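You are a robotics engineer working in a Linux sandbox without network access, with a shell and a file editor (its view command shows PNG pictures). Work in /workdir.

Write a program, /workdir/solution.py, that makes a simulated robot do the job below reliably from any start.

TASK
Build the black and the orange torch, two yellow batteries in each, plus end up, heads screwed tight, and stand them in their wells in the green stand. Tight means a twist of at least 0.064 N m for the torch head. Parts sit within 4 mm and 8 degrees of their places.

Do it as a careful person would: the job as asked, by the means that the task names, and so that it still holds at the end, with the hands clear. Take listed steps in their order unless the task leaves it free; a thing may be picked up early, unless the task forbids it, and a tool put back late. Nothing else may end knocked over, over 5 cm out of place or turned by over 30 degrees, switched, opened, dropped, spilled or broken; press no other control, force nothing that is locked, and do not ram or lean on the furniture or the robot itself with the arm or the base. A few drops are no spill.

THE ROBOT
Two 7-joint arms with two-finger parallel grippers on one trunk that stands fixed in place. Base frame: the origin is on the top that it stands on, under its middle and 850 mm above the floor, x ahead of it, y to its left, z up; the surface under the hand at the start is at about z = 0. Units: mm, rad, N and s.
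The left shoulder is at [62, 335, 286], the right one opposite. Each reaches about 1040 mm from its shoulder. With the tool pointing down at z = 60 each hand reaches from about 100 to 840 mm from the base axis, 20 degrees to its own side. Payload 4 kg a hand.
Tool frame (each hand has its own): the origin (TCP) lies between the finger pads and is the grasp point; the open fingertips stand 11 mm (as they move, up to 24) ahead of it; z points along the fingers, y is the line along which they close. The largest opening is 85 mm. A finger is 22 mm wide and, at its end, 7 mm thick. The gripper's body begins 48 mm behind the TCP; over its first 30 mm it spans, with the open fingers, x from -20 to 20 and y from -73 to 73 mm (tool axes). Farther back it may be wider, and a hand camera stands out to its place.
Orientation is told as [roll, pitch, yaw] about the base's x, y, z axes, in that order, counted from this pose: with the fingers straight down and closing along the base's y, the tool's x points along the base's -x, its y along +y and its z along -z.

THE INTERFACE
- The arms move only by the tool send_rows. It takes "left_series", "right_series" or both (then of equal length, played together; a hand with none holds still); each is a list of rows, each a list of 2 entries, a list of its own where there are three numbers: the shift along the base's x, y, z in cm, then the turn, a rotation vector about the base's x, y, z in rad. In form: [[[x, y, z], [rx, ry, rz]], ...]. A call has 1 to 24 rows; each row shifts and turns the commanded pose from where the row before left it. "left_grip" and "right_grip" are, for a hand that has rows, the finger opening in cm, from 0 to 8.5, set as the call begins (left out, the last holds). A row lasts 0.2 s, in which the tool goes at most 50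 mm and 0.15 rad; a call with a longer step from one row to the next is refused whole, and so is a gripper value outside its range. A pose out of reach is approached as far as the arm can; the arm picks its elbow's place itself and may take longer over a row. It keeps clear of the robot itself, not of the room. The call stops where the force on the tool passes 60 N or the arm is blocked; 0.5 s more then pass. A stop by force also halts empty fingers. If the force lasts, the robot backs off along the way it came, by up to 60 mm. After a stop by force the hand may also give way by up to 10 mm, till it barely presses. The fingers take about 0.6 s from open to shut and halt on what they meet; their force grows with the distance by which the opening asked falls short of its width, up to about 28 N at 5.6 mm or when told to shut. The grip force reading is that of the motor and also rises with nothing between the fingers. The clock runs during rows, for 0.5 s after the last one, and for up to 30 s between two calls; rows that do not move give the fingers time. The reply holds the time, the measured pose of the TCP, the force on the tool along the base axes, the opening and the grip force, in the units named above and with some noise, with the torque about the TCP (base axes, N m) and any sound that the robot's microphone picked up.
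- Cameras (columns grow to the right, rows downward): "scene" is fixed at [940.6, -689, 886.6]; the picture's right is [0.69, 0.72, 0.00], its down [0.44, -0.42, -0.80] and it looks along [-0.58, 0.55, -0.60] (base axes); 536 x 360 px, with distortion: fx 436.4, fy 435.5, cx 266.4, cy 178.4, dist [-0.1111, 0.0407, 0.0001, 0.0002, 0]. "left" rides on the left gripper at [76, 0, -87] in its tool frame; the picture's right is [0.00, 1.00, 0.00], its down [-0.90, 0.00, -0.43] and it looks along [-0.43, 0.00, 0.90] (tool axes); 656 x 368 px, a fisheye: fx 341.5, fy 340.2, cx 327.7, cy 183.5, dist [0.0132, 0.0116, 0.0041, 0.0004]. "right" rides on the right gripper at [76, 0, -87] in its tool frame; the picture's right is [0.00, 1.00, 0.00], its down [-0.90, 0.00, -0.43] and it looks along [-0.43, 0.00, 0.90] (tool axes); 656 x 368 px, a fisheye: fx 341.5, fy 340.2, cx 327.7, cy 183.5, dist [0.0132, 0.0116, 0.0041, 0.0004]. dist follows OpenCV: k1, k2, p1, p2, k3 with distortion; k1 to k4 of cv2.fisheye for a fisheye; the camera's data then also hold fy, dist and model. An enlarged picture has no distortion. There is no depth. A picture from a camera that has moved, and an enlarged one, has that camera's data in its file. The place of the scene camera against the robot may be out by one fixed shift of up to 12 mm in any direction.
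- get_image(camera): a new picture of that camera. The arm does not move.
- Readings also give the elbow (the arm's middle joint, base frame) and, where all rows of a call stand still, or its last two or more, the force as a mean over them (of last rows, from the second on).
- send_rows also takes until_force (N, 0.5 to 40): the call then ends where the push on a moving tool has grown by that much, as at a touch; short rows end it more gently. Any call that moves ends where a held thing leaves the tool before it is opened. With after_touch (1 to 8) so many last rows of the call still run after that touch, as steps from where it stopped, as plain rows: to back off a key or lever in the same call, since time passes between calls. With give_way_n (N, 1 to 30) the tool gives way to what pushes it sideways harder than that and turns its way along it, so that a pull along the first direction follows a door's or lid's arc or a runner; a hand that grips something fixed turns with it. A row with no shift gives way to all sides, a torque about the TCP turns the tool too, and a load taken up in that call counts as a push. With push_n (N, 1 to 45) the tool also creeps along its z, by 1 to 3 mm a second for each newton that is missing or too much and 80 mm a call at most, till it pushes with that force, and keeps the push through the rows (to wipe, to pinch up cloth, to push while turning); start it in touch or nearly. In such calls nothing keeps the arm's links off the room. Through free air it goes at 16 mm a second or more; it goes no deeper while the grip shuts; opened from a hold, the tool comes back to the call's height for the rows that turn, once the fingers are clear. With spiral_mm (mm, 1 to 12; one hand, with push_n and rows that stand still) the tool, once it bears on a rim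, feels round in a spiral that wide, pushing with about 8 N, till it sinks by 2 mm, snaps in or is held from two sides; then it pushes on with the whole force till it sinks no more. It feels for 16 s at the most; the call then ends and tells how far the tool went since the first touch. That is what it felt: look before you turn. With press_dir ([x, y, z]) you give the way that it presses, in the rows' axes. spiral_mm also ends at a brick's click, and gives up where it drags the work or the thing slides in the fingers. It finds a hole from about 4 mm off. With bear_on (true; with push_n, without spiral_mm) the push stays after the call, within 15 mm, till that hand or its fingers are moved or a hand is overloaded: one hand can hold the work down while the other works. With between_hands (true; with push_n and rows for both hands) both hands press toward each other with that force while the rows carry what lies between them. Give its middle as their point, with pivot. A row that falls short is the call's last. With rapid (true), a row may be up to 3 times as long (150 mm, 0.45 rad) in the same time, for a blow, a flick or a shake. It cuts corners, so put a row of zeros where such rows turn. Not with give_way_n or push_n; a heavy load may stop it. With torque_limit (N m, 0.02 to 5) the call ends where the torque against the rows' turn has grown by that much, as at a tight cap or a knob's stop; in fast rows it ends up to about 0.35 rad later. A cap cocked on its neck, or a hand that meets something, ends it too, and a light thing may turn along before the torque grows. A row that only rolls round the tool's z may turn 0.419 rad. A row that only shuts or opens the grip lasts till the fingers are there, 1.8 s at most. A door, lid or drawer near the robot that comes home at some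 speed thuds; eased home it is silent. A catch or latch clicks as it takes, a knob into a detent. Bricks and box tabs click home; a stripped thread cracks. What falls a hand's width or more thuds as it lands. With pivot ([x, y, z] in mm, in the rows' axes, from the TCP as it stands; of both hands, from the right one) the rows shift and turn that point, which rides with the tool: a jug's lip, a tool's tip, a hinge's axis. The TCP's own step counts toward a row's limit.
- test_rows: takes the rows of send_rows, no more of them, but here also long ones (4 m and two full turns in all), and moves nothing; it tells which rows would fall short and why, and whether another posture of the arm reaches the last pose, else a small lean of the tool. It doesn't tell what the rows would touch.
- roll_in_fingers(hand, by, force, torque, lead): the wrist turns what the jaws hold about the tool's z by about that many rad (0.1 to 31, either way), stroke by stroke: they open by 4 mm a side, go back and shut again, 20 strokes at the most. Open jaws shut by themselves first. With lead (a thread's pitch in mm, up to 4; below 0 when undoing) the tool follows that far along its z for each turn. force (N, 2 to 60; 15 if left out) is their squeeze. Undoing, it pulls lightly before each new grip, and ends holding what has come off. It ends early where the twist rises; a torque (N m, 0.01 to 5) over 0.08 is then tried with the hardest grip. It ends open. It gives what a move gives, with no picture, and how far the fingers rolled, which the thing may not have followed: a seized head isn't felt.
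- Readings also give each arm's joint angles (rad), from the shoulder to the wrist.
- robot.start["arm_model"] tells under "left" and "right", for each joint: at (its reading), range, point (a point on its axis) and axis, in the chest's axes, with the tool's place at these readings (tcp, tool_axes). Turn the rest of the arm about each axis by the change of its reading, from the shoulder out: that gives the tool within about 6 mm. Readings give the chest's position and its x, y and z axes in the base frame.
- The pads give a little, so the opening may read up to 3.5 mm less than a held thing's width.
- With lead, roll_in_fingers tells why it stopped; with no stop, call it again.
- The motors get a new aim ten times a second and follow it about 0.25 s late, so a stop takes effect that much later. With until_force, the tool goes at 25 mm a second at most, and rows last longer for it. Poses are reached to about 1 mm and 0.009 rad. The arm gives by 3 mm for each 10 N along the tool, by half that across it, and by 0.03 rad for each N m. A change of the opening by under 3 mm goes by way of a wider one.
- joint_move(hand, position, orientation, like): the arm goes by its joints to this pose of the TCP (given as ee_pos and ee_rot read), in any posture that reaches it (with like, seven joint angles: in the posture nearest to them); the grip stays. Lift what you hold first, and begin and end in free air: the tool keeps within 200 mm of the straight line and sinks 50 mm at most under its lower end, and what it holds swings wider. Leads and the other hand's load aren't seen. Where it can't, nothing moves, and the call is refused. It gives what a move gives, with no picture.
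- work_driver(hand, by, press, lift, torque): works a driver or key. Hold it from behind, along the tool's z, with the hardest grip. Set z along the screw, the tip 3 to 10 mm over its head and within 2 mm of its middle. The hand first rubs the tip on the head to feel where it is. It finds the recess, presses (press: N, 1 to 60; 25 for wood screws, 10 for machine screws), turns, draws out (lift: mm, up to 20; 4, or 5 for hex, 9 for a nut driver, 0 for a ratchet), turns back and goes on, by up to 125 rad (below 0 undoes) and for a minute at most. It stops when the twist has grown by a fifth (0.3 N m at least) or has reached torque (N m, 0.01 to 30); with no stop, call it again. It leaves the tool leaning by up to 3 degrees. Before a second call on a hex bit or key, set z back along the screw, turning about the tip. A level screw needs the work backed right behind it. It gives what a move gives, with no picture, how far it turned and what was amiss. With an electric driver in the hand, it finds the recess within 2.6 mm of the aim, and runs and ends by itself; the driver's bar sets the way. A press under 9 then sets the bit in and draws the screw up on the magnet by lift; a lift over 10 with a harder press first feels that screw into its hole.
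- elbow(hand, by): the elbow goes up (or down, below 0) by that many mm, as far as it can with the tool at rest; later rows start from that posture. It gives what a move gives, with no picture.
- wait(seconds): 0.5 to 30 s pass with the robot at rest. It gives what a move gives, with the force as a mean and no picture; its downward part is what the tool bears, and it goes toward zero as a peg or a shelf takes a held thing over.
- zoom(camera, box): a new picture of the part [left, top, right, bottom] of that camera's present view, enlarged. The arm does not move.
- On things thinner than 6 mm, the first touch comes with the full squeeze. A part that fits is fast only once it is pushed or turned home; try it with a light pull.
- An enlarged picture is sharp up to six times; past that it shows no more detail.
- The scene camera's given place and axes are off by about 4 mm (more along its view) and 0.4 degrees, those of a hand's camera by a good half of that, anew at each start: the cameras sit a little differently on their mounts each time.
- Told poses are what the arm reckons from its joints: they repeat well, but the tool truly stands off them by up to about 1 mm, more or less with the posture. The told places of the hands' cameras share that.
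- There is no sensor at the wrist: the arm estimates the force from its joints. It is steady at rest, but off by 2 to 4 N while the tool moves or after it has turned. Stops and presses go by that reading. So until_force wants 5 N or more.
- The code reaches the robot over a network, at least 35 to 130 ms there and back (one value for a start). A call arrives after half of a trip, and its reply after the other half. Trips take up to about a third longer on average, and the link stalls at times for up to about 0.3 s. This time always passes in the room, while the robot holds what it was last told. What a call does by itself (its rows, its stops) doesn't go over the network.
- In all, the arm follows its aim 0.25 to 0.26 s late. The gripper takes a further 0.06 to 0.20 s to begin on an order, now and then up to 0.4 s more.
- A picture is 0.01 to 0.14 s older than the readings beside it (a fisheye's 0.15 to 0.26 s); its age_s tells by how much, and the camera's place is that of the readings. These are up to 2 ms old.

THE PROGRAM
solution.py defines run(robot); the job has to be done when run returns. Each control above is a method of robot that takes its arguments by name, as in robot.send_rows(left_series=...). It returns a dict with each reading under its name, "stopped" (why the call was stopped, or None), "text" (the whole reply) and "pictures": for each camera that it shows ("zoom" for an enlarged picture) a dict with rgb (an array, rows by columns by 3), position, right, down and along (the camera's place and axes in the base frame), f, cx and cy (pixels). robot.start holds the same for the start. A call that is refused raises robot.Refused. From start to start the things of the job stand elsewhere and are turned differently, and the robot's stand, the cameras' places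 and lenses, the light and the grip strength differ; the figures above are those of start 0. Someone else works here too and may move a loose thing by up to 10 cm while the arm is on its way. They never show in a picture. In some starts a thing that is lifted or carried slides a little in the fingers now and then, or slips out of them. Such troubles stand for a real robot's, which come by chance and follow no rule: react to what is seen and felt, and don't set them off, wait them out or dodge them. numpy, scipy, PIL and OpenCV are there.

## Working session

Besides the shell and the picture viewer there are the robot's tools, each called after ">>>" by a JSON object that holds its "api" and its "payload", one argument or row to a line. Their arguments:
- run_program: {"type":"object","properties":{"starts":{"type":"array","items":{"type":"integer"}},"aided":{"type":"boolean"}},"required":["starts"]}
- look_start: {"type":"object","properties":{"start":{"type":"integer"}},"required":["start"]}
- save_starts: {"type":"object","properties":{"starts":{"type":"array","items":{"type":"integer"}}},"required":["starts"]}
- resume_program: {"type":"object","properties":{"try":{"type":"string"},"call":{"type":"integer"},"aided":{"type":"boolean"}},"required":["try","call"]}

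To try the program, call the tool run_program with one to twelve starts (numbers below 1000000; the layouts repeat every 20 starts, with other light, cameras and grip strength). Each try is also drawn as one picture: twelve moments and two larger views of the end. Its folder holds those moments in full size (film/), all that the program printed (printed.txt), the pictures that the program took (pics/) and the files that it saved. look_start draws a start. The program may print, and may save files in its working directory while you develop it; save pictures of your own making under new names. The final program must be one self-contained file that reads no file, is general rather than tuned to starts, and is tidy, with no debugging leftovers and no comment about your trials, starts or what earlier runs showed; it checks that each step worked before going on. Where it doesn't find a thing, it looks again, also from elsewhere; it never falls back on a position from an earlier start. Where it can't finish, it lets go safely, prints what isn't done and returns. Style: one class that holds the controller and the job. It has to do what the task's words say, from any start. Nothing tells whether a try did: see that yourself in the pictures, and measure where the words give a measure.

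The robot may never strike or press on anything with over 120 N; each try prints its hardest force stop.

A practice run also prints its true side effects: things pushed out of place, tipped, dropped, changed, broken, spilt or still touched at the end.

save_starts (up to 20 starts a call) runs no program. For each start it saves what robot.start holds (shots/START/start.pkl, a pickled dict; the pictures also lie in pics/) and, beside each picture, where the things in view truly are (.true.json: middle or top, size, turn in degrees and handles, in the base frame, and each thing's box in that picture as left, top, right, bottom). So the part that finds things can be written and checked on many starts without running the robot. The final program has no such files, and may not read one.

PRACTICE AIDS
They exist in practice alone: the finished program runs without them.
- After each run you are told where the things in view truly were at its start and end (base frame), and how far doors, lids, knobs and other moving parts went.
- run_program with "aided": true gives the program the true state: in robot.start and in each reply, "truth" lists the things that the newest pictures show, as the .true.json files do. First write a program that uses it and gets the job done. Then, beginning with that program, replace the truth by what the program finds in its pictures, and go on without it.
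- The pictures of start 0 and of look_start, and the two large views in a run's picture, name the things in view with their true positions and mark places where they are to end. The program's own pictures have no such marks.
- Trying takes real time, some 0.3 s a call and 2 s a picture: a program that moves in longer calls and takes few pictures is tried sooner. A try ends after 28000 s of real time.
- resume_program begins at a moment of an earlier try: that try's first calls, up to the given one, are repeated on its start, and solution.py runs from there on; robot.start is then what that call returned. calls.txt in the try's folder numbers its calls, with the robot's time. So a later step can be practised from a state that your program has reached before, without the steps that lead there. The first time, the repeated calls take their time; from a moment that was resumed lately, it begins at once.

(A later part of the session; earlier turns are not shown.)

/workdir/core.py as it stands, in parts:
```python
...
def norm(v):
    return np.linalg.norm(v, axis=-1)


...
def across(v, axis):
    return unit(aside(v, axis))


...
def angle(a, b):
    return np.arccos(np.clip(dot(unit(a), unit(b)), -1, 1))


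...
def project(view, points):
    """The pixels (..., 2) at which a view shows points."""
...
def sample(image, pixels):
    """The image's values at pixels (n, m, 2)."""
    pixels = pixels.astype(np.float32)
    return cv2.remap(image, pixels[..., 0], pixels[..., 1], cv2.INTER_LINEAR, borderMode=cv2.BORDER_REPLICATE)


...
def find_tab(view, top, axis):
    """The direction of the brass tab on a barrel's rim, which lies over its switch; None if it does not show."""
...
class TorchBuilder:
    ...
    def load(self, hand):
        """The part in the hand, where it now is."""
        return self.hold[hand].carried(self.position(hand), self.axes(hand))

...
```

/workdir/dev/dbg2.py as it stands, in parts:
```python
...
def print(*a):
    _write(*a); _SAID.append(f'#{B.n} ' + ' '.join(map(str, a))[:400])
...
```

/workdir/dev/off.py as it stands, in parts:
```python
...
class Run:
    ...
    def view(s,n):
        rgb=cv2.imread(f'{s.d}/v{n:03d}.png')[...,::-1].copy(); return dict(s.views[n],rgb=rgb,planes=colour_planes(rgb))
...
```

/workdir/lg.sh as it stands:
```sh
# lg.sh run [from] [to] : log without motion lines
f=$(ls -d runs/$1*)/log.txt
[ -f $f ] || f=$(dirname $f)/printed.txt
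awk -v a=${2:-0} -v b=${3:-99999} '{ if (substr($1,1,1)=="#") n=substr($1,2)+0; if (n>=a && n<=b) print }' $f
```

View /workdir/v/m.png

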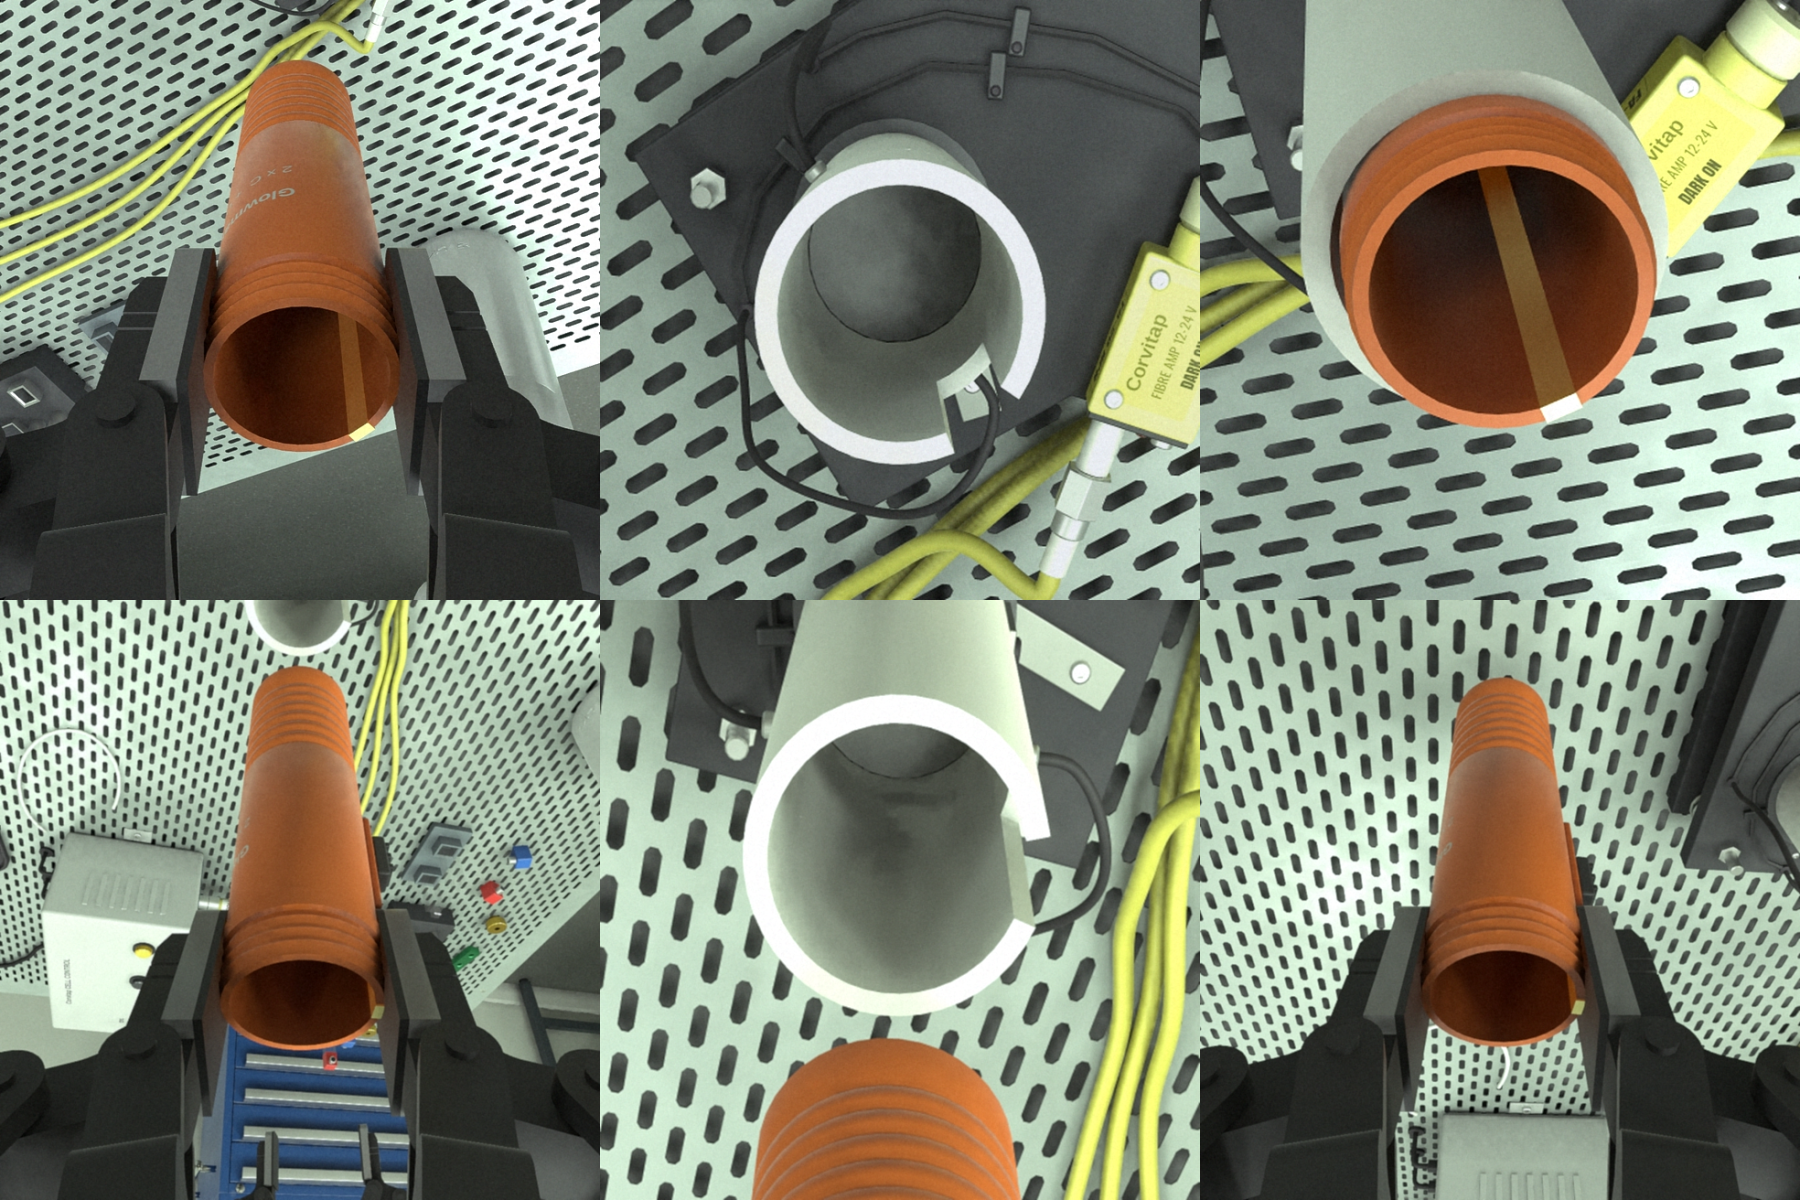

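```bash
cd /workdir/dev && cat > t13.py <<'EOF'
from off import *
import os
# views of the orange barrel in which the switch faces the camera
out=[]
for d in sorted(glob.glob('/workdir/runs/017_*')+glob.glob('/workdir/runs/014_*')):
    k=os.path.basename(d); r=Run(k)
    for f in r.fits:
        if f[1]=='orange barrel' and f[4]>.9 and f[3][2]>.9 and f[0] in r.views:
            v=r.views[f[0]]
            if norm(v['eye']-f[2])>330: continue
            try: v=r.view(f[0])
            except Exception: continue
            t=find_tab(v,f[2],f[3])
            if t is None: continue
            mid=f[2]-43*f[3]; a=angle(across(v['eye']-mid,f[3]),t); el=angle(v['eye']-mid,f[3])
            out.append((a,el,k,f[0],f[2],f[3],t,norm(v['eye']-mid)))
out.sort(key=lambda o:o[0])
for o in out[:14]: print(np.round(o[:2],2),o[2:4],round(o[-1]))
ims=[]
for a,el,k,n,top,ax,t,_ in out[:8]:
    v=Run(k).view(n); s=np.cross(ax,t)
    row=[]
    for R in (18.5,20.5):
        u,w=np.meshgrid(np.arange(-10,10,.1),np.arange(-20,-62,-.1))
        P=top+R*t+u[...,None]*s+w[...,None]*ax
        im=sample(v['rgb'],project(v,P)); im=np.clip(im.astype(float)*1.6,0,255).astype(np.uint8)
        for x in range(0,200,20): im[:6,x]=(0,255,255)
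        for y in range(0,420,50): im[y,:6]=(0,255,255)
        row.append(im)
    ims.append(np.vstack(row))
cv2.imwrite('/workdir/v/m.png',np.hstack(ims)[...,::-1])
EOF
python3 t13.py
```

```text
[0.01 0.7 ] ('017_start53', 184) 147
[0.03 0.31] ('017_start54', 174) 232
[0.03 0.72] ('017_start58', 185) 145
[0.06 0.7 ] ('017_start54', 185) 148
[0.15 0.91] ('014_start47', 166) 137
[0.18 0.38] ('017_start61', 163) 218
[0.18 0.71] ('014_start47', 159) 203
[0.19 0.92] ('014_start47', 175) 138
[0.27 0.49] ('017_start58', 173) 202
[0.42 0.54] ('017_start61', 176) 156
[0.64 0.35] ('014_start42', 152) 212
[0.68 0.49] ('017_start64', 175) 203
[0.78 0.53] ('017_start56', 191) 155
[0.79 0.39] ('017_start56', 180) 217
```

View /workdir/v/m.png

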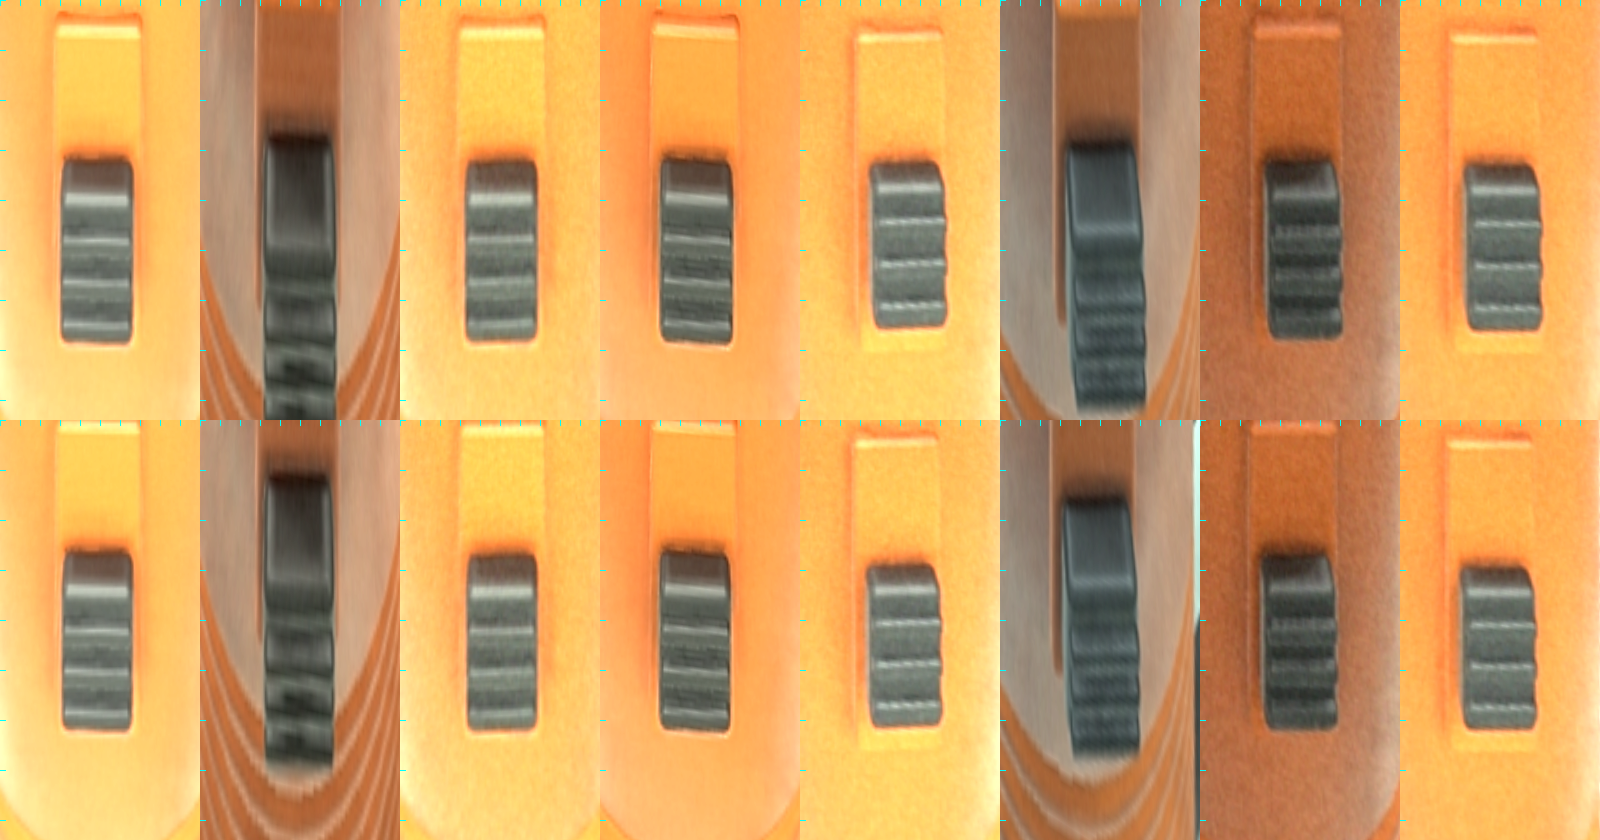

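```bash
cd /workdir/dev && cat > t14.py <<'EOF'
from off import *
import os,core
class U(pickle.Unpickler):
    def persistent_load(s,n): return getattr(core,n)
ims=[]
for d in sorted(glob.glob('/workdir/runs/017_*')):
    k=os.path.basename(d); r=Run(k)
    sn=sorted(glob.glob(d+'/s*_mount_barrel.pkl'))
    key=U(open(sn[0],'rb')).load()['tube'].key
    for f in r.fits:
        if f[1]=='tube' and f[4]>.7:
            v=r.view(f[0]); top,ax=f[2:4]; t=across(key,ax); s=np.cross(ax,t)
            u,w=np.meshgrid(np.arange(-12,12,.1),np.arange(24,12,-.1))
            P=top+w[...,None]*t+u[...,None]*s
            im=sample(v['rgb'],project(v,P)).copy()
            for x in range(0,240,20): im[:6,x]=(255,0,0)
            im[:14,120]=(255,0,0)
            cv2.putText(im,k[-2:],(3,115),0,.5,(255,0,0),1)
            ims.append(im); print(k,f[0],key.round(3),np.degrees(np.arctan2(key[1],key[0])).round(1))
ims+=[0*ims[0]]*(-len(ims)%4)
cv2.imwrite('/workdir/v/m.png',cv2.resize(np.vstack([np.hstack(ims[i:i+4]) for i in range(0,len(ims),4)]),None,fx=1.7,fy=1.7)[...,::-1])
EOF
python3 t14.py
```

```text
017_start53 185 [-0.98 -0.16  0.05] -170.7
017_start54 186 [-0.99 -0.16  0.05] -170.8
017_start55 238 [-0.98 -0.16  0.05] -170.6
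017_start56 192 [-0.98 -0.16  0.05] -170.6
017_start58 186 [-0.98 -0.16  0.05] -170.6
017_start59 187 [-0.98 -0.16  0.05] -170.7
017_start61 177 [-0.99 -0.15  0.05] -171.1
017_start64 189 [-0.98 -0.16  0.05] -170.6
017_start64 228 [-0.98 -0.16  0.05] -170.6
017_start65 185 [-0.99 -0.16  0.05] -170.7
```

View /workdir/v/m.png

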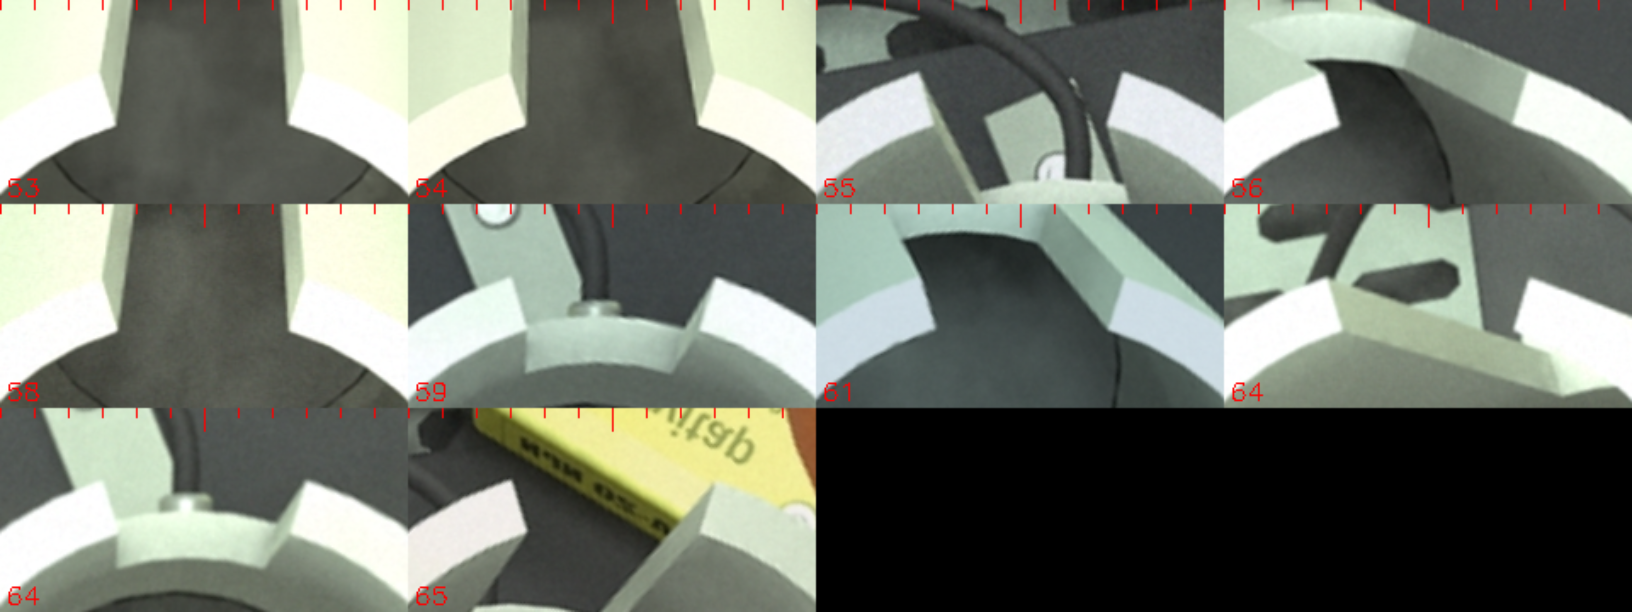

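```bash
cd /workdir/dev && cat > t15.py <<'EOF'
from off import *
import os,core,re
for d in sorted(glob.glob('/workdir/runs/017_*')+glob.glob('/workdir/runs/014_*')):
    k=os.path.basename(d); r=Run(k)
    for f in r.fits:
        if f[1]=='orange barrel' and f[4]>.7 and f[3][2]>.9 and f[0] in r.views and f[0] in r.truths:
            v=r.views[f[0]]
            if norm(v['eye']-f[2])>240: continue
            v=r.view(f[0]); t=find_tab(v,f[2],f[3])
            T=r.truths[f[0]]; T=T['things'] if isinstance(T,dict) else T
            mid=f[2]-61*f[3]
            b=[x for x in T if x['name']=='torch barrel' and norm(np.array(x['centre'])-mid)<8]
            if not b or t is None or b[0]['tilt']>20: print(k,f[0],'none',t); continue
            az=np.degrees(np.arctan2(t[1],t[0]))+89.7
            inhand=norm(v['tcp']-f[2])<15
            print(k,f[0],'hand' if inhand else '    ','key err %.1f'%((az-b[0]['yaw']+180)%360-180),'mid err',mid-b[0]['centre'],'share %.2f'%f[4],'key in tool',(t@v['tool']).round(2))
EOF
python3 t15.py
```

```text
014_start40 169      key err -1.0 mid err [ 0.64  0.34 -0.13] share 0.87 key in tool [-0.77  0.61 -0.21]
014_start40 178 hand key err -65.9 mid err [ 0.28  0.03 -0.18] share 0.81 key in tool [-0.92  0.31  0.24]
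014_start40 184 hand key err -72.3 mid err [ 0.21  0.7  -0.16] share 0.85 key in tool [-0.95  0.21  0.25]
014_start40 195      key err -1.3 mid err [-0.19 -0.08 -0.14] share 0.85 key in tool [ 0.55  0.83 -0.01]
014_start40 204 none None
014_start42 152      key err -0.4 mid err [-0.78  1.58 -0.04] share 0.93 key in tool [0.79 0.62 0.01]
014_start42 161 none None
014_start43 158 none None
014_start43 160      key err 0.6 mid err [-0.25  0.54 -0.36] share 1.00 key in tool [-0.51 -0.85 -0.15]
014_start43 169 none None
014_start44 166 none [-0.9  -0.43  0.02]
014_start44 176 none [-0.9  -0.43  0.  ]
014_start44 186 none [-0.6 -0.8  0. ]
014_start44 204 none [-0.83 -0.55 -0.03]
014_start44 214 none [-0.99 -0.1   0.06]
014_start44 223 none [-0.92 -0.39  0.  ]
014_start44 241 none [-1.    0.01  0.07]
014_start44 251 none [-0.99  0.07  0.08]
014_start44 261 none [-0.86 -0.5   0.  ]
014_start44 277 none [-0.85  0.53 -0.  ]
014_start47 159      key err -0.3 mid err [-1.   -0.18 -0.08] share 0.98 key in tool [ 0.85 -0.17 -0.49]
014_start47 166 hand key err -2.3 mid err [ 1.8  -0.6  -0.79] share 0.98 key in tool [ 0.86 -0.14 -0.49]
014_start47 175 hand key err -0.4 mid err [ 1.97 -0.23 -0.98] share 0.97 key in tool [ 0.85 -0.18 -0.49]
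014_start51 192 none [-0.98 -0.18  0.06]
014_start51 202 none None
014_start51 212 none [-0.77 -0.63  0.01]
014_start51 226 none [-0.97 -0.22  0.05]
014_start51 235 none [-0.94  0.34  0.1 ]
014_start51 244 none None
014_start51 258 none [-0.91 -0.41  0.03]
014_start51 268 none [-0.98 -0.17  0.06]
014_start51 277 none [-0.94 -0.34  0.  ]
014_start51 293 none [-0.77  0.64  0.01]
017_start52 183      key err -1.0 mid err [-1.12 -1.17 -0.08] share 0.93 key in tool [ 0.09  1.   -0.02]
017_start53 171      key err 0.7 mid err [ 0.35  0.9  -0.02] share 0.89 key in tool [ 0.7  -0.69  0.18]
017_start53 184 hand key err 1.1 mid err [ 1.25  0.42 -0.63] share 0.94 key in tool [ 0.97  0.01 -0.26]
017_start54 174      key err -0.4 mid err [-0.76 -0.72 -0.1 ] share 0.99 key in tool [ 0.96 -0.05  0.27]
017_start54 185 hand key err 1.8 mid err [ 1.7  -0.86 -0.74] share 0.95 key in tool [ 0.96 -0.08 -0.25]
017_start55 226      key err -0.3 mid err [-1.18 -0.   -0.1 ] share 1.00 key in tool [-0.77  0.64 -0.01]
017_start55 237 hand key err -4.7 mid err [ 1.19  0.08 -0.01] share 1.00 key in tool [-0.79  0.62 -0.  ]
017_start56 180      key err 0.7 mid err [-0.34 -0.54 -0.09] share 0.94 key in tool [ 0.7  -0.71  0.01]
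017_start56 191 hand key err 1.3 mid err [ 1.12 -0.   -0.76] share 0.92 key in tool [ 0.7  -0.71  0.01]
017_start58 173      key err -1.0 mid err [-0.2  -0.56 -0.11] share 1.00 key in tool [ 0.93  0.28 -0.25]
017_start58 185 hand key err -0.8 mid err [ 1.01 -0.11 -1.99] share 0.97 key in tool [ 0.96  0.04 -0.26]
017_start59 175      key err -0.3 mid err [ 0.38  0.72 -0.08] share 0.88 key in tool [-0.97  0.02  0.25]
017_start59 186 hand key err 0.2 mid err [ 0.51  0.42 -0.76] share 0.97 key in tool [-0.93 -0.25 -0.26]
017_start61 163      key err -0.7 mid err [ 0.37  0.16 -0.07] share 0.98 key in tool [ 0.99 -0.17 -0.  ]
017_start61 176 hand key err -0.0 mid err [1.35 0.76 0.07] share 0.98 key in tool [ 0.9  -0.43  0.01]
017_start64 175      key err -0.3 mid err [-0.03 -0.02 -0.09] share 0.95 key in tool [ 0.75 -0.63 -0.2 ]
017_start64 188 hand key err -43.1 mid err [1.13 0.27 0.39] share 0.81 key in tool [-0.73  0.65  0.2 ]
017_start64 208 none None
017_start64 217      key err 0.1 mid err [ 0.98  1.04 -0.09] share 0.99 key in tool [-0.81 -0.54 -0.22]
017_start64 227 hand key err -0.5 mid err [ 0.35  0.66 -1.49] share 0.96 key in tool [-0.8  -0.56 -0.21]
017_start65 173      key err 0.8 mid err [ 0.21 -0.13 -0.02] share 1.00 key in tool [-0.66 -0.75 -0.  ]
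017_start65 184 hand key err 7.1 mid err [0.76 0.51 0.31] share 0.99 key in tool [-0.72 -0.69 -0.  ]
```

```bash
cd /workdir && sh lg.sh 017_start57 112 166 | cut -c1-200; echo; sh lg.sh 017_start56 108 120 | cut -c1-200
```

```text
#112 t130         send l n3 p[374.6, 75.6, 102.5] F[-1.3, 1.3, -1.1] w42.9 g39.2 e26 q  
#112 t130   hand_over left
#113 t133         send l n9 p[377.1, 21.0, 209.3] F[-2.0, 0.4, -4.6] w42.9 g39.4 e54 q[0.1, 0.5, -0.3, 1.8, -0.7, 1.0, 0.3]  
#114 t135         send l n9 p[381.3, -37.9, 328.8] F[-3.3, 0.0, -6.6] w42.4 g39.4 e139 q[-0.2, 0.9, -0.6, 2.0, -1.4, 1.3, 0.7]  
#115 t138         join l n0 p[381.3, -38.1, 328.3] F[-5.1, -0.7, -5.9] w42.4 g39.2 e13 q[0.2, 0.8, -0.0, 2.0, -1.6, 1.7, 0.7]  
#116 t140         send r n1 p[280.8, -580.3, 299.2] F[-1.2, 0.0, -2.9] w65.3 g0.0 e1 q {'right_grip': 6.459999999999999} 
#117 t142         send r n7 p[334.5, -395.4, 315.3] F[1.0, -0.8, -3.6] w65.3 g0.0 e68 q[1.8, -0.4, 2.5, 1.8, -0.4, 1.6, -1.2]  
#118 t143         send r n6 p[380.2, -239.2, 327.7] F[0.2, -3.1, -6.3] w65.3 g0.0 e149 q[2.0, -0.8, 2.4, 2.1, -0.8, 1.4, -1.1]  
#119 t145         send r n4 p[379.8, -133.8, 327.7] F[-0.2, -1.3, -5.3] w65.3 g0.0 e168 q[2.2, -0.8, 2.3, 2.2, -1.1, 1.2, -1.0]  
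#120 t145       fit black head top [378.47 -67.83 329.2 ] axis [-0.02 -1.    0.03] share 0.91 n 189
#121 t146         send r n2 p[378.1, -99.4, 330.7] F[0.6, -0.6, -3.7] w65.3 g0.0 e169 q  
#122 t147         send r n1 p[378.1, -99.6, 330.6] F[0.0, -0.2, -5.5] w65.3 g0.1 e172 q  
#123 t147         send r n1 p[377.7, -98.9, 330.7] F[0.9, -0.8, -4.5] w65.3 g0.1 e166 q  
#124 t150         send r n8 p[378.6, -67.2, 328.0] F[-1.1, -0.2, 0.8] w65.3 g0.1 e177 q[2.3, -0.8, 2.3, 2.3, -1.3, 1.0, -0.9] {'until_force': 7} 
#124 t150    take right <black head [374.49  75.26  36.  ] [-0. -0. -1.]> <black head [378.47 -67.83 329.2 ] [-0.02 -1.    0.03]>
#125 t151         send r n1 p[378.3, -67.2, 328.1] F[0.5, -0.2, 1.6] w42.4 g39.4 e177 q {'right_grip': 0.0} 
#125 t151     = True
#126 t152         send l n1 p[381.5, -38.0, 328.4] F[-5.4, -1.7, -5.2] w64.3 g0.1 e12 q {'left_grip': 6.459999999999999} 
#127 t154         send l n3 p[399.8, 39.6, 318.5] F[-3.1, -0.8, -5.7] w64.3 g0.0 e11 q  
#128 t156         send l n8 p[339.2, 311.9, 335.2] F[-2.0, -0.9, -5.4] w64.3 g0.0 e17 q[-0.4, 0.3, 0.3, 1.8, -0.6, 1.8, 0.8]  
#129 t158         send l n8 p[279.7, 579.6, 300.3] F[-2.5, 2.0, -3.2] w64.3 g0.1 e7 q[-0.5, 0.1, 0.4, 1.8, -0.0, 1.3, 0.8]  
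#130 t160         join l n0 p[279.5, 579.7, 300.1] F[-1.8, 1.0, -2.8] w64.3 g0.0 e2 q[-0.8, 0.1, 0.1, 1.8, 0.0, 1.3, 0.7]  
#130 t160   insert right <seat black rim [393.49 162.46 221.64]>
#131 t163         send r n10 p[377.4, 46.5, 308.3] F[-3.2, 0.1, 0.7] w42.4 g39.1 e81 q[2.8, -0.3, 2.2, 2.0, -0.7, 0.7, -1.1]  
#132 t165         send r n10 p[375.2, 104.2, 298.4] F[-4.0, 0.0, -1.1] w42.4 g39.1 e248 q[3.1, -0.8, 1.6, 1.6, 0.7, 1.1, -1.8]  
#132 t165         >> ['right hand out of reach, approached as far as the arm can: row 7 (row 7: joint 1 at its end (1 is at the shoulder); short by 12.0 mm and 0.122 rad)']
#133 t166         send r n5 p[375.1, 104.0, 298.2] F[-4.8, -0.3, 0.1] w42.4 g40.1 e249 q[3.1, -0.8, 1.6, 1.6, 0.7, 1.1, -1.8]  
#133 t166         >> ['right hand out of reach, approached as far as the arm can: row 1 (row 1: joint 1 at its end (1 is at the shoulder); short by 6.0 mm and 0.052 rad)']
#134 t167         send r n5 p[375.1, 104.0, 298.2] F[-5.1, -0.3, -0.2] w42.4 g39.9 e249 q[3.1, -0.8, 1.6, 1.6, 0.7, 1.1, -1.8]  
#134 t167         >> ['right hand out of reach, approached as far as the arm can: row 1 (row 1: joint 1 at its end (1 is at the shoulder); short by 6.0 mm and 0.052 rad)']
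#135 t168         send r n5 p[375.1, 104.1, 298.2] F[-4.7, -0.2, 0.0] w42.4 g39.6 e249 q[3.1, -0.8, 1.6, 1.6, 0.7, 1.1, -1.8]  
#135 t168         >> ['right hand out of reach, approached as far as the arm can: row 1 (row 1: joint 1 at its end (1 is at the shoulder); short by 6.0 mm and 0.052 rad)']
#136 t168         send r n5 p[375.1, 104.1, 298.2] F[-4.9, -0.1, 0.2] w42.4 g39.3 e249 q[3.1, -0.8, 1.6, 1.6, 0.7, 1.1, -1.8]  
#136 t168         >> ['right hand out of reach, approached as far as the arm can: row 1 (row 1: joint 1 at its end (1 is at the shoulder); short by 6.0 mm and 0.052 rad)']
#137 t169         send r n5 p[375.1, 104.1, 298.2] F[-4.7, -0.2, -0.1] w42.4 g39.7 e249 q[3.1, -0.8, 1.6, 1.6, 0.7, 1.1, -1.8]  
#137 t169         >> ['right hand out of reach, approached as far as the arm can: row 1 (row 1: joint 1 at its end (1 is at the shoulder); short by 6.0 mm and 0.052 rad)']
#138 t170         send r n5 p[375.1, 104.1, 298.2] F[-4.3, -0.1, -0.8] w42.4 g40.1 e249 q[3.1, -0.8, 1.6, 1.6, 0.7, 1.1, -1.8]  
#138 t170         >> ['right hand out of reach, approached as far as the arm can: row 1 (row 1: joint 1 at its end (1 is at the shoulder); short by 8.0 mm and 0.052 rad)']
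#139 t171         send r n5 p[375.1, 104.1, 298.2] F[-4.6, -0.1, -1.2] w42.4 g39.7 e249 q[3.1, -0.8, 1.6, 1.6, 0.7, 1.1, -1.8]  
#139 t171         >> ['right hand out of reach, approached as far as the arm can: row 1 (row 1: joint 1 at its end (1 is at the shoulder); short by 8.0 mm and 0.052 rad)']
#140 t171         send r n5 p[375.1, 104.1, 298.2] F[-4.6, -0.1, -1.3] w42.4 g40.0 e249 q[3.1, -0.8, 1.6, 1.6, 0.7, 1.1, -1.8]  
#140 t171         >> ['right hand out of reach, approached as far as the arm can: row 1 (row 1: joint 1 at its end (1 is at the shoulder); short by 8.0 mm and 0.052 rad)']
#141 t172         send r n5 p[375.1, 104.1, 298.2] F[-4.8, -0.2, -1.0] w42.4 g39.3 e249 q[3.1, -0.8, 1.6, 1.6, 0.7, 1.1, -1.8]  
#141 t172         >> ['right hand out of reach, approached as far as the arm can: row 1 (row 1: joint 1 at its end (1 is at the shoulder); short by 6.0 mm and 0.052 rad)']
#142 t173         send r n5 p[375.1, 104.0, 298.2] F[-4.9, 0.4, -1.2] w42.4 g39.7 e249 q[3.1, -0.8, 1.6, 1.6, 0.7, 1.1, -1.8]  
#142 t173         >> ['right hand out of reach, approached as far as the arm can: row 1 (row 1: joint 1 at its end (1 is at the shoulder); short by 6.0 mm and 0.052 rad)']
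#143 t174         send r n5 p[375.1, 104.1, 298.2] F[-4.7, -0.4, -1.2] w42.4 g39.8 e249 q[3.1, -0.8, 1.6, 1.6, 0.7, 1.1, -1.8]  
#143 t174         >> ['right hand out of reach, approached as far as the arm can: row 1 (row 1: joint 1 at its end (1 is at the shoulder); short by 6.0 mm and 0.052 rad)']
#144 t175         send r n5 p[375.1, 104.1, 298.2] F[-4.6, -0.7, -0.8] w42.4 g39.8 e249 q[3.1, -0.8, 1.6, 1.6, 0.7, 1.1, -1.8]  
#144 t175         >> ['right hand out of reach, approached as far as the arm can: row 1 (row 1: joint 1 at its end (1 is at the shoulder); short by 10.0 mm and 0.052 rad)']
#145 t175         send r n5 p[375.1, 104.1, 298.2] F[-4.6, -0.8, -0.8] w42.4 g39.6 e249 q[3.1, -0.8, 1.6, 1.6, 0.7, 1.1, -1.8]  
#145 t175         >> ['right hand out of reach, approached as far as the arm can: row 1 (row 1: joint 1 at its end (1 is at the shoulder); short by 10.0 mm and 0.052 rad)']
#146 t176         send r n5 p[375.1, 104.0, 298.2] F[-4.5, -0.8, -0.8] w42.4 g39.9 e249 q[3.1, -0.8, 1.6, 1.6, 0.7, 1.1, -1.8]  
#146 t176         >> ['right hand out of reach, approached as far as the arm can: row 1 (row 1: joint 1 at its end (1 is at the shoulder); short by 10.0 mm and 0.052 rad)']
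no clear way for the right arm
#146 t176   insert right <seat black rim [393.49 162.46 221.64]>
#147 t177         send r n5 p[375.1, 104.0, 298.2] F[-4.8, -0.7, -1.2] w42.4 g40.3 e249 q[3.1, -0.8, 1.6, 1.6, 0.7, 1.1, -1.8]  
#147 t177         >> ['right hand out of reach, approached as far as the arm can: row 1 (row 1: joint 1 at its end (1 is at the shoulder); short by 6.0 mm and 0.052 rad)']
#148 t178         send r n5 p[375.1, 104.0, 298.2] F[-5.1, -0.6, -0.7] w42.4 g39.7 e249 q[3.1, -0.8, 1.6, 1.6, 0.7, 1.1, -1.8]  
#148 t178         >> ['right hand out of reach, approached as far as the arm can: row 1 (row 1: joint 1 at its end (1 is at the shoulder); short by 6.0 mm and 0.052 rad)']
#149 t179         send r n5 p[375.1, 104.1, 298.2] F[-4.7, -0.7, -1.0] w42.4 g39.6 e249 q[3.1, -0.8, 1.6, 1.6, 0.7, 1.1, -1.8]  
#149 t179         >> ['right hand out of reach, approached as far as the arm can: row 1 (row 1: joint 1 at its end (1 is at the shoulder); short by 6.0 mm and 0.052 rad)']
#150 t180         send r n5 p[375.1, 104.1, 298.2] F[-4.7, -0.4, -1.4] w42.4 g39.6 e249 q[3.1, -0.8, 1.6, 1.6, 0.7, 1.1, -1.8]  
#150 t180         >> ['right hand out of reach, approached as far as the arm can: row 1 (row 1: joint 1 at its end (1 is at the shoulder); short by 6.0 mm and 0.052 rad)']
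#151 t180         send r n5 p[375.1, 104.1, 298.2] F[-4.8, -0.5, -1.3] w42.4 g40.3 e249 q[3.1, -0.8, 1.6, 1.6, 0.7, 1.1, -1.8]  
#151 t180         >> ['right hand out of reach, approached as far as the arm can: row 1 (row 1: joint 1 at its end (1 is at the shoulder); short by 6.0 mm and 0.052 rad)']
#152 t181         send r n5 p[375.1, 104.1, 298.2] F[-4.9, -0.1, -1.5] w42.4 g39.4 e249 q[3.1, -0.8, 1.6, 1.6, 0.7, 1.1, -1.8]  
#152 t181         >> ['right hand out of reach, approached as far as the arm can: row 1 (row 1: joint 1 at its end (1 is at the shoulder); short by 6.0 mm and 0.052 rad)']
#153 t182         send r n5 p[375.1, 104.1, 298.2] F[-5.4, 0.3, -1.3] w42.4 g40.1 e249 q[3.1, -0.8, 1.6, 1.6, 0.7, 1.1, -1.8]  
#153 t182         >> ['right hand out of reach, approached as far as the arm can: row 1 (row 1: joint 1 at its end (1 is at the shoulder); short by 8.0 mm and 0.052 rad)']
#154 t183         send r n5 p[375.1, 104.1, 298.2] F[-4.9, 0.0, -1.4] w42.4 g39.4 e249 q[3.1, -0.8, 1.6, 1.6, 0.7, 1.1, -1.8]  
#154 t183         >> ['right hand out of reach, approached as far as the arm can: row 1 (row 1: joint 1 at its end (1 is at the shoulder); short by 8.0 mm and 0.052 rad)']
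#155 t183         send r n5 p[375.1, 104.1, 298.2] F[-4.6, -0.3, -1.5] w42.4 g40.1 e249 q[3.1, -0.8, 1.6, 1.6, 0.7, 1.1, -1.8]  
#155 t183         >> ['right hand out of reach, approached as far as the arm can: row 1 (row 1: joint 1 at its end (1 is at the shoulder); short by 8.0 mm and 0.052 rad)']
#156 t184         send r n5 p[375.1, 104.1, 298.2] F[-4.4, -0.3, -1.6] w42.4 g39.0 e249 q[3.1, -0.8, 1.6, 1.6, 0.7, 1.1, -1.8]  
#156 t184         >> ['right hand out of reach, approached as far as the arm can: row 1 (row 1: joint 1 at its end (1 is at the shoulder); short by 6.0 mm and 0.052 rad)']
#157 t185         send r n5 p[375.1, 104.1, 298.2] F[-4.5, 0.1, -1.3] w42.4 g39.7 e249 q[3.1, -0.8, 1.6, 1.6, 0.7, 1.1, -1.8]  
#157 t185         >> ['right hand out of reach, approached as far as the arm can: row 1 (row 1: joint 1 at its end (1 is at the shoulder); short by 6.0 mm and 0.052 rad)']
#158 t186         send r n5 p[375.1, 104.1, 298.2] F[-4.8, 0.2, -1.3] w42.4 g39.7 e249 q[3.1, -0.8, 1.6, 1.6, 0.7, 1.1, -1.8]  
#158 t186         >> ['right hand out of reach, approached as far as the arm can: row 1 (row 1: joint 1 at its end (1 is at the shoulder); short by 6.0 mm and 0.052 rad)']
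#159 t187         send r n5 p[375.1, 104.1, 298.2] F[-4.4, 0.0, -1.6] w42.4 g39.5 e249 q[3.1, -0.8, 1.6, 1.6, 0.7, 1.1, -1.8]  
#159 t187         >> ['right hand out of reach, approached as far as the arm can: row 1 (row 1: joint 1 at its end (1 is at the shoulder); short by 10.0 mm and 0.052 rad)']
#160 t187         send r n5 p[375.1, 104.1, 298.2] F[-3.9, 0.0, -1.4] w42.4 g39.7 e249 q[3.1, -0.8, 1.6, 1.6, 0.7, 1.1, -1.8]  
#160 t187         >> ['right hand out of reach, approached as far as the arm can: row 1 (row 1: joint 1 at its end (1 is at the shoulder); short by 10.0 mm and 0.052 rad)']
#161 t188         send r n5 p[375.1, 104.1, 298.2] F[-3.6, 0.1, -1.2] w42.4 g39.9 e249 q[3.1, -0.8, 1.6, 1.6, 0.7, 1.1, -1.8]  
#161 t188         >> ['right hand out of reach, approached as far as the arm can: row 1 (row 1: joint 1 at its end (1 is at the shoulder); short by 10.0 mm and 0.052 rad)']
no clear way for the right arm
#161 t188   set_down right <seat black rim [393.49 162.46 221.64]>
#161 t188    plan_grasp <black head [510. 180.  30.] [0. 0. 1.]> <seat black rim [393.49 162.46 221.64]>
#161 t188     = <grasp right [510.   180.    29.25] z[-0. -0. -1.] x[1. 0. 0.] o62.6 True>
#162 t190         send r n8 p[398.6, 44.6, 258.1] F[-4.9, -1.2, 0.3] w42.4 g39.3 e240 q[3.1, -0.8, 1.7, 1.6, 0.8, 1.3, -1.7]  
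#162 t190         >> ['right hand out of reach, approached as far as the arm can: row 7 (row 7: joint 1 at its end (1 is at the shoulder); short by 23.0 mm and 0.052 rad)']
#163 t190 REFUSED send_rows send_rows was refused: row 1 steps farther than a row can; nothing moved
send_rows was refused: row 1 steps farther than a row can; nothing moved
#163 t190   set_down right <seat black rim [393.49 162.46 221.64]>
#163 t190    plan_grasp <black head [510. 180.  30.] [0. 0. 1.]> <seat black rim [393.49 162.46 221.64]>
#163 t190     = <grasp right [510.   180.    29.25] z[-0. -0. -1.] x[1. 0. 0.] o62.6 True>
#164 t191         send r n10 p[399.8, 45.4, 257.6] F[-4.0, -1.1, 0.6] w42.4 g39.9 e245 q[3.1, -0.9, 1.6, 1.6, 0.8, 1.3, -1.7]  
#164 t191         >> ['right hand out of reach, approached as far as the arm can: row 1 (row 1: joint 1 at its end (1 is at the shoulder); short by 15.0 mm and 0.035 rad)']
#165 t192         send r n10 p[400.8, 45.8, 257.6] F[-5.4, 0.8, 1.2] w42.4 g39.9 e245 q[3.1, -0.9, 1.6, 1.6, 0.8, 1.3, -1.7]  
#165 t192         >> ['right hand out of reach, approached as far as the arm can: row 1 (row 1: joint 1 at its end (1 is at the shoulder); short by 15.0 mm and 0.035 rad)']
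#166 t193         send r n10 p[402.3, 46.2, 257.6] F[-4.1, 0.4, 1.2] w42.4 g39.4 e245 q[3.1, -0.9, 1.6, 1.6, 0.8, 1.3, -1.7]  
#166 t193         >> ['right hand out of reach, approached as far as the arm can: row 1 (row 1: joint 1 at its end (1 is at the shoulder); short by 15.0 mm and 0.035 rad)']

#108 t130         send l n3 p[372.9, 75.9, 102.0] F[0.9, -1.2, 0.8] w42.9 g41.4 e49 q  
#108 t130   hand_over left
#109 t133         send l n9 p[376.8, 22.1, 207.9] F[1.2, 0.6, 1.7] w42.9 g41.1 e80 q[-0.0, 0.6, -0.5, 1.8, -0.6, 1.0, 0.3]  
#110 t135         join l n0 p[376.9, 22.1, 207.6] F[2.1, 1.7, 1.7] w42.9 g41.4 e9 q[0.3, 0.5, -0.0, 1.8, -0.8, 1.1, 0.5]  
#111 t137         send l n9 p[379.7, -38.9, 330.9] F[4.5, 2.6, 6.7] w42.9 g41.4 e64 q[-0.0, 0.8, -0.3, 2.0, -1.5, 1.5, 0.7]  
#112 t138         send r n1 p[280.0, -579.2, 299.9] F[1.1, 3.6, 1.6] w65.4 g0.0 e110 q {'right_grip': 6.459999999999999} 
#113 t140         send r n12 p[305.6, -491.5, 307.7] F[1.5, 4.0, 2.3] w65.4 g0.0 e233 q[-3.1, -0.6, -1.5, 1.7, -0.6, 1.9, 1.4]  
#113 t140         >> ['right hand out of reach, approached as far as the arm can: row 7 (row 7: joint 1 at its end (1 is at the shoulder); short by 14.0 mm and 0.122 rad)']
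#114 t140 REFUSED send_rows send_rows was refused: row 1 steps farther than a row can; nothing moved
send_rows was refused: row 1 steps farther than a row can; nothing moved
#114 t140   hand_over left
#115 t142         send r n4 p[279.8, -580.2, 300.6] F[-0.5, 3.4, 1.7] w65.4 g0.1 e226 q[-2.9, -0.6, -1.4, 1.8, -0.6, 1.5, 1.5]  
#116 t147         join r n0 p[279.8, -579.8, 300.6] F[0.9, 2.9, 0.4] w65.4 g0.1 e8 q[-0.9, 0.1, -0.1, 1.8, 0.0, 1.3, 0.7]  
#117 t148         send l n2 p[379.6, -40.6, 330.5] F[3.4, 1.1, 5.1] w42.9 g41.4 e63 q  
#118 t151         send r n10 p[332.4, -399.9, 316.3] F[0.0, 1.9, 0.5] w65.4 g0.1 e0 q[-0.8, 0.3, 0.1, 1.8, -0.5, 1.7, -0.1]  
#119 t154         send r n10 p[379.1, -241.9, 329.9] F[-0.3, 1.7, 0.2] w65.4 g0.0 e2 q[-0.6, 0.7, 0.0, 2.1, -1.0, 1.8, -0.9]  
#120 t155         send r n4 p[378.6, -135.3, 330.2] F[2.0, 0.5, 1.8] w65.4 g0.1 e19 q[-0.4, 0.6, -0.1, 2.2, -1.2, 1.6, -0.8]  
```

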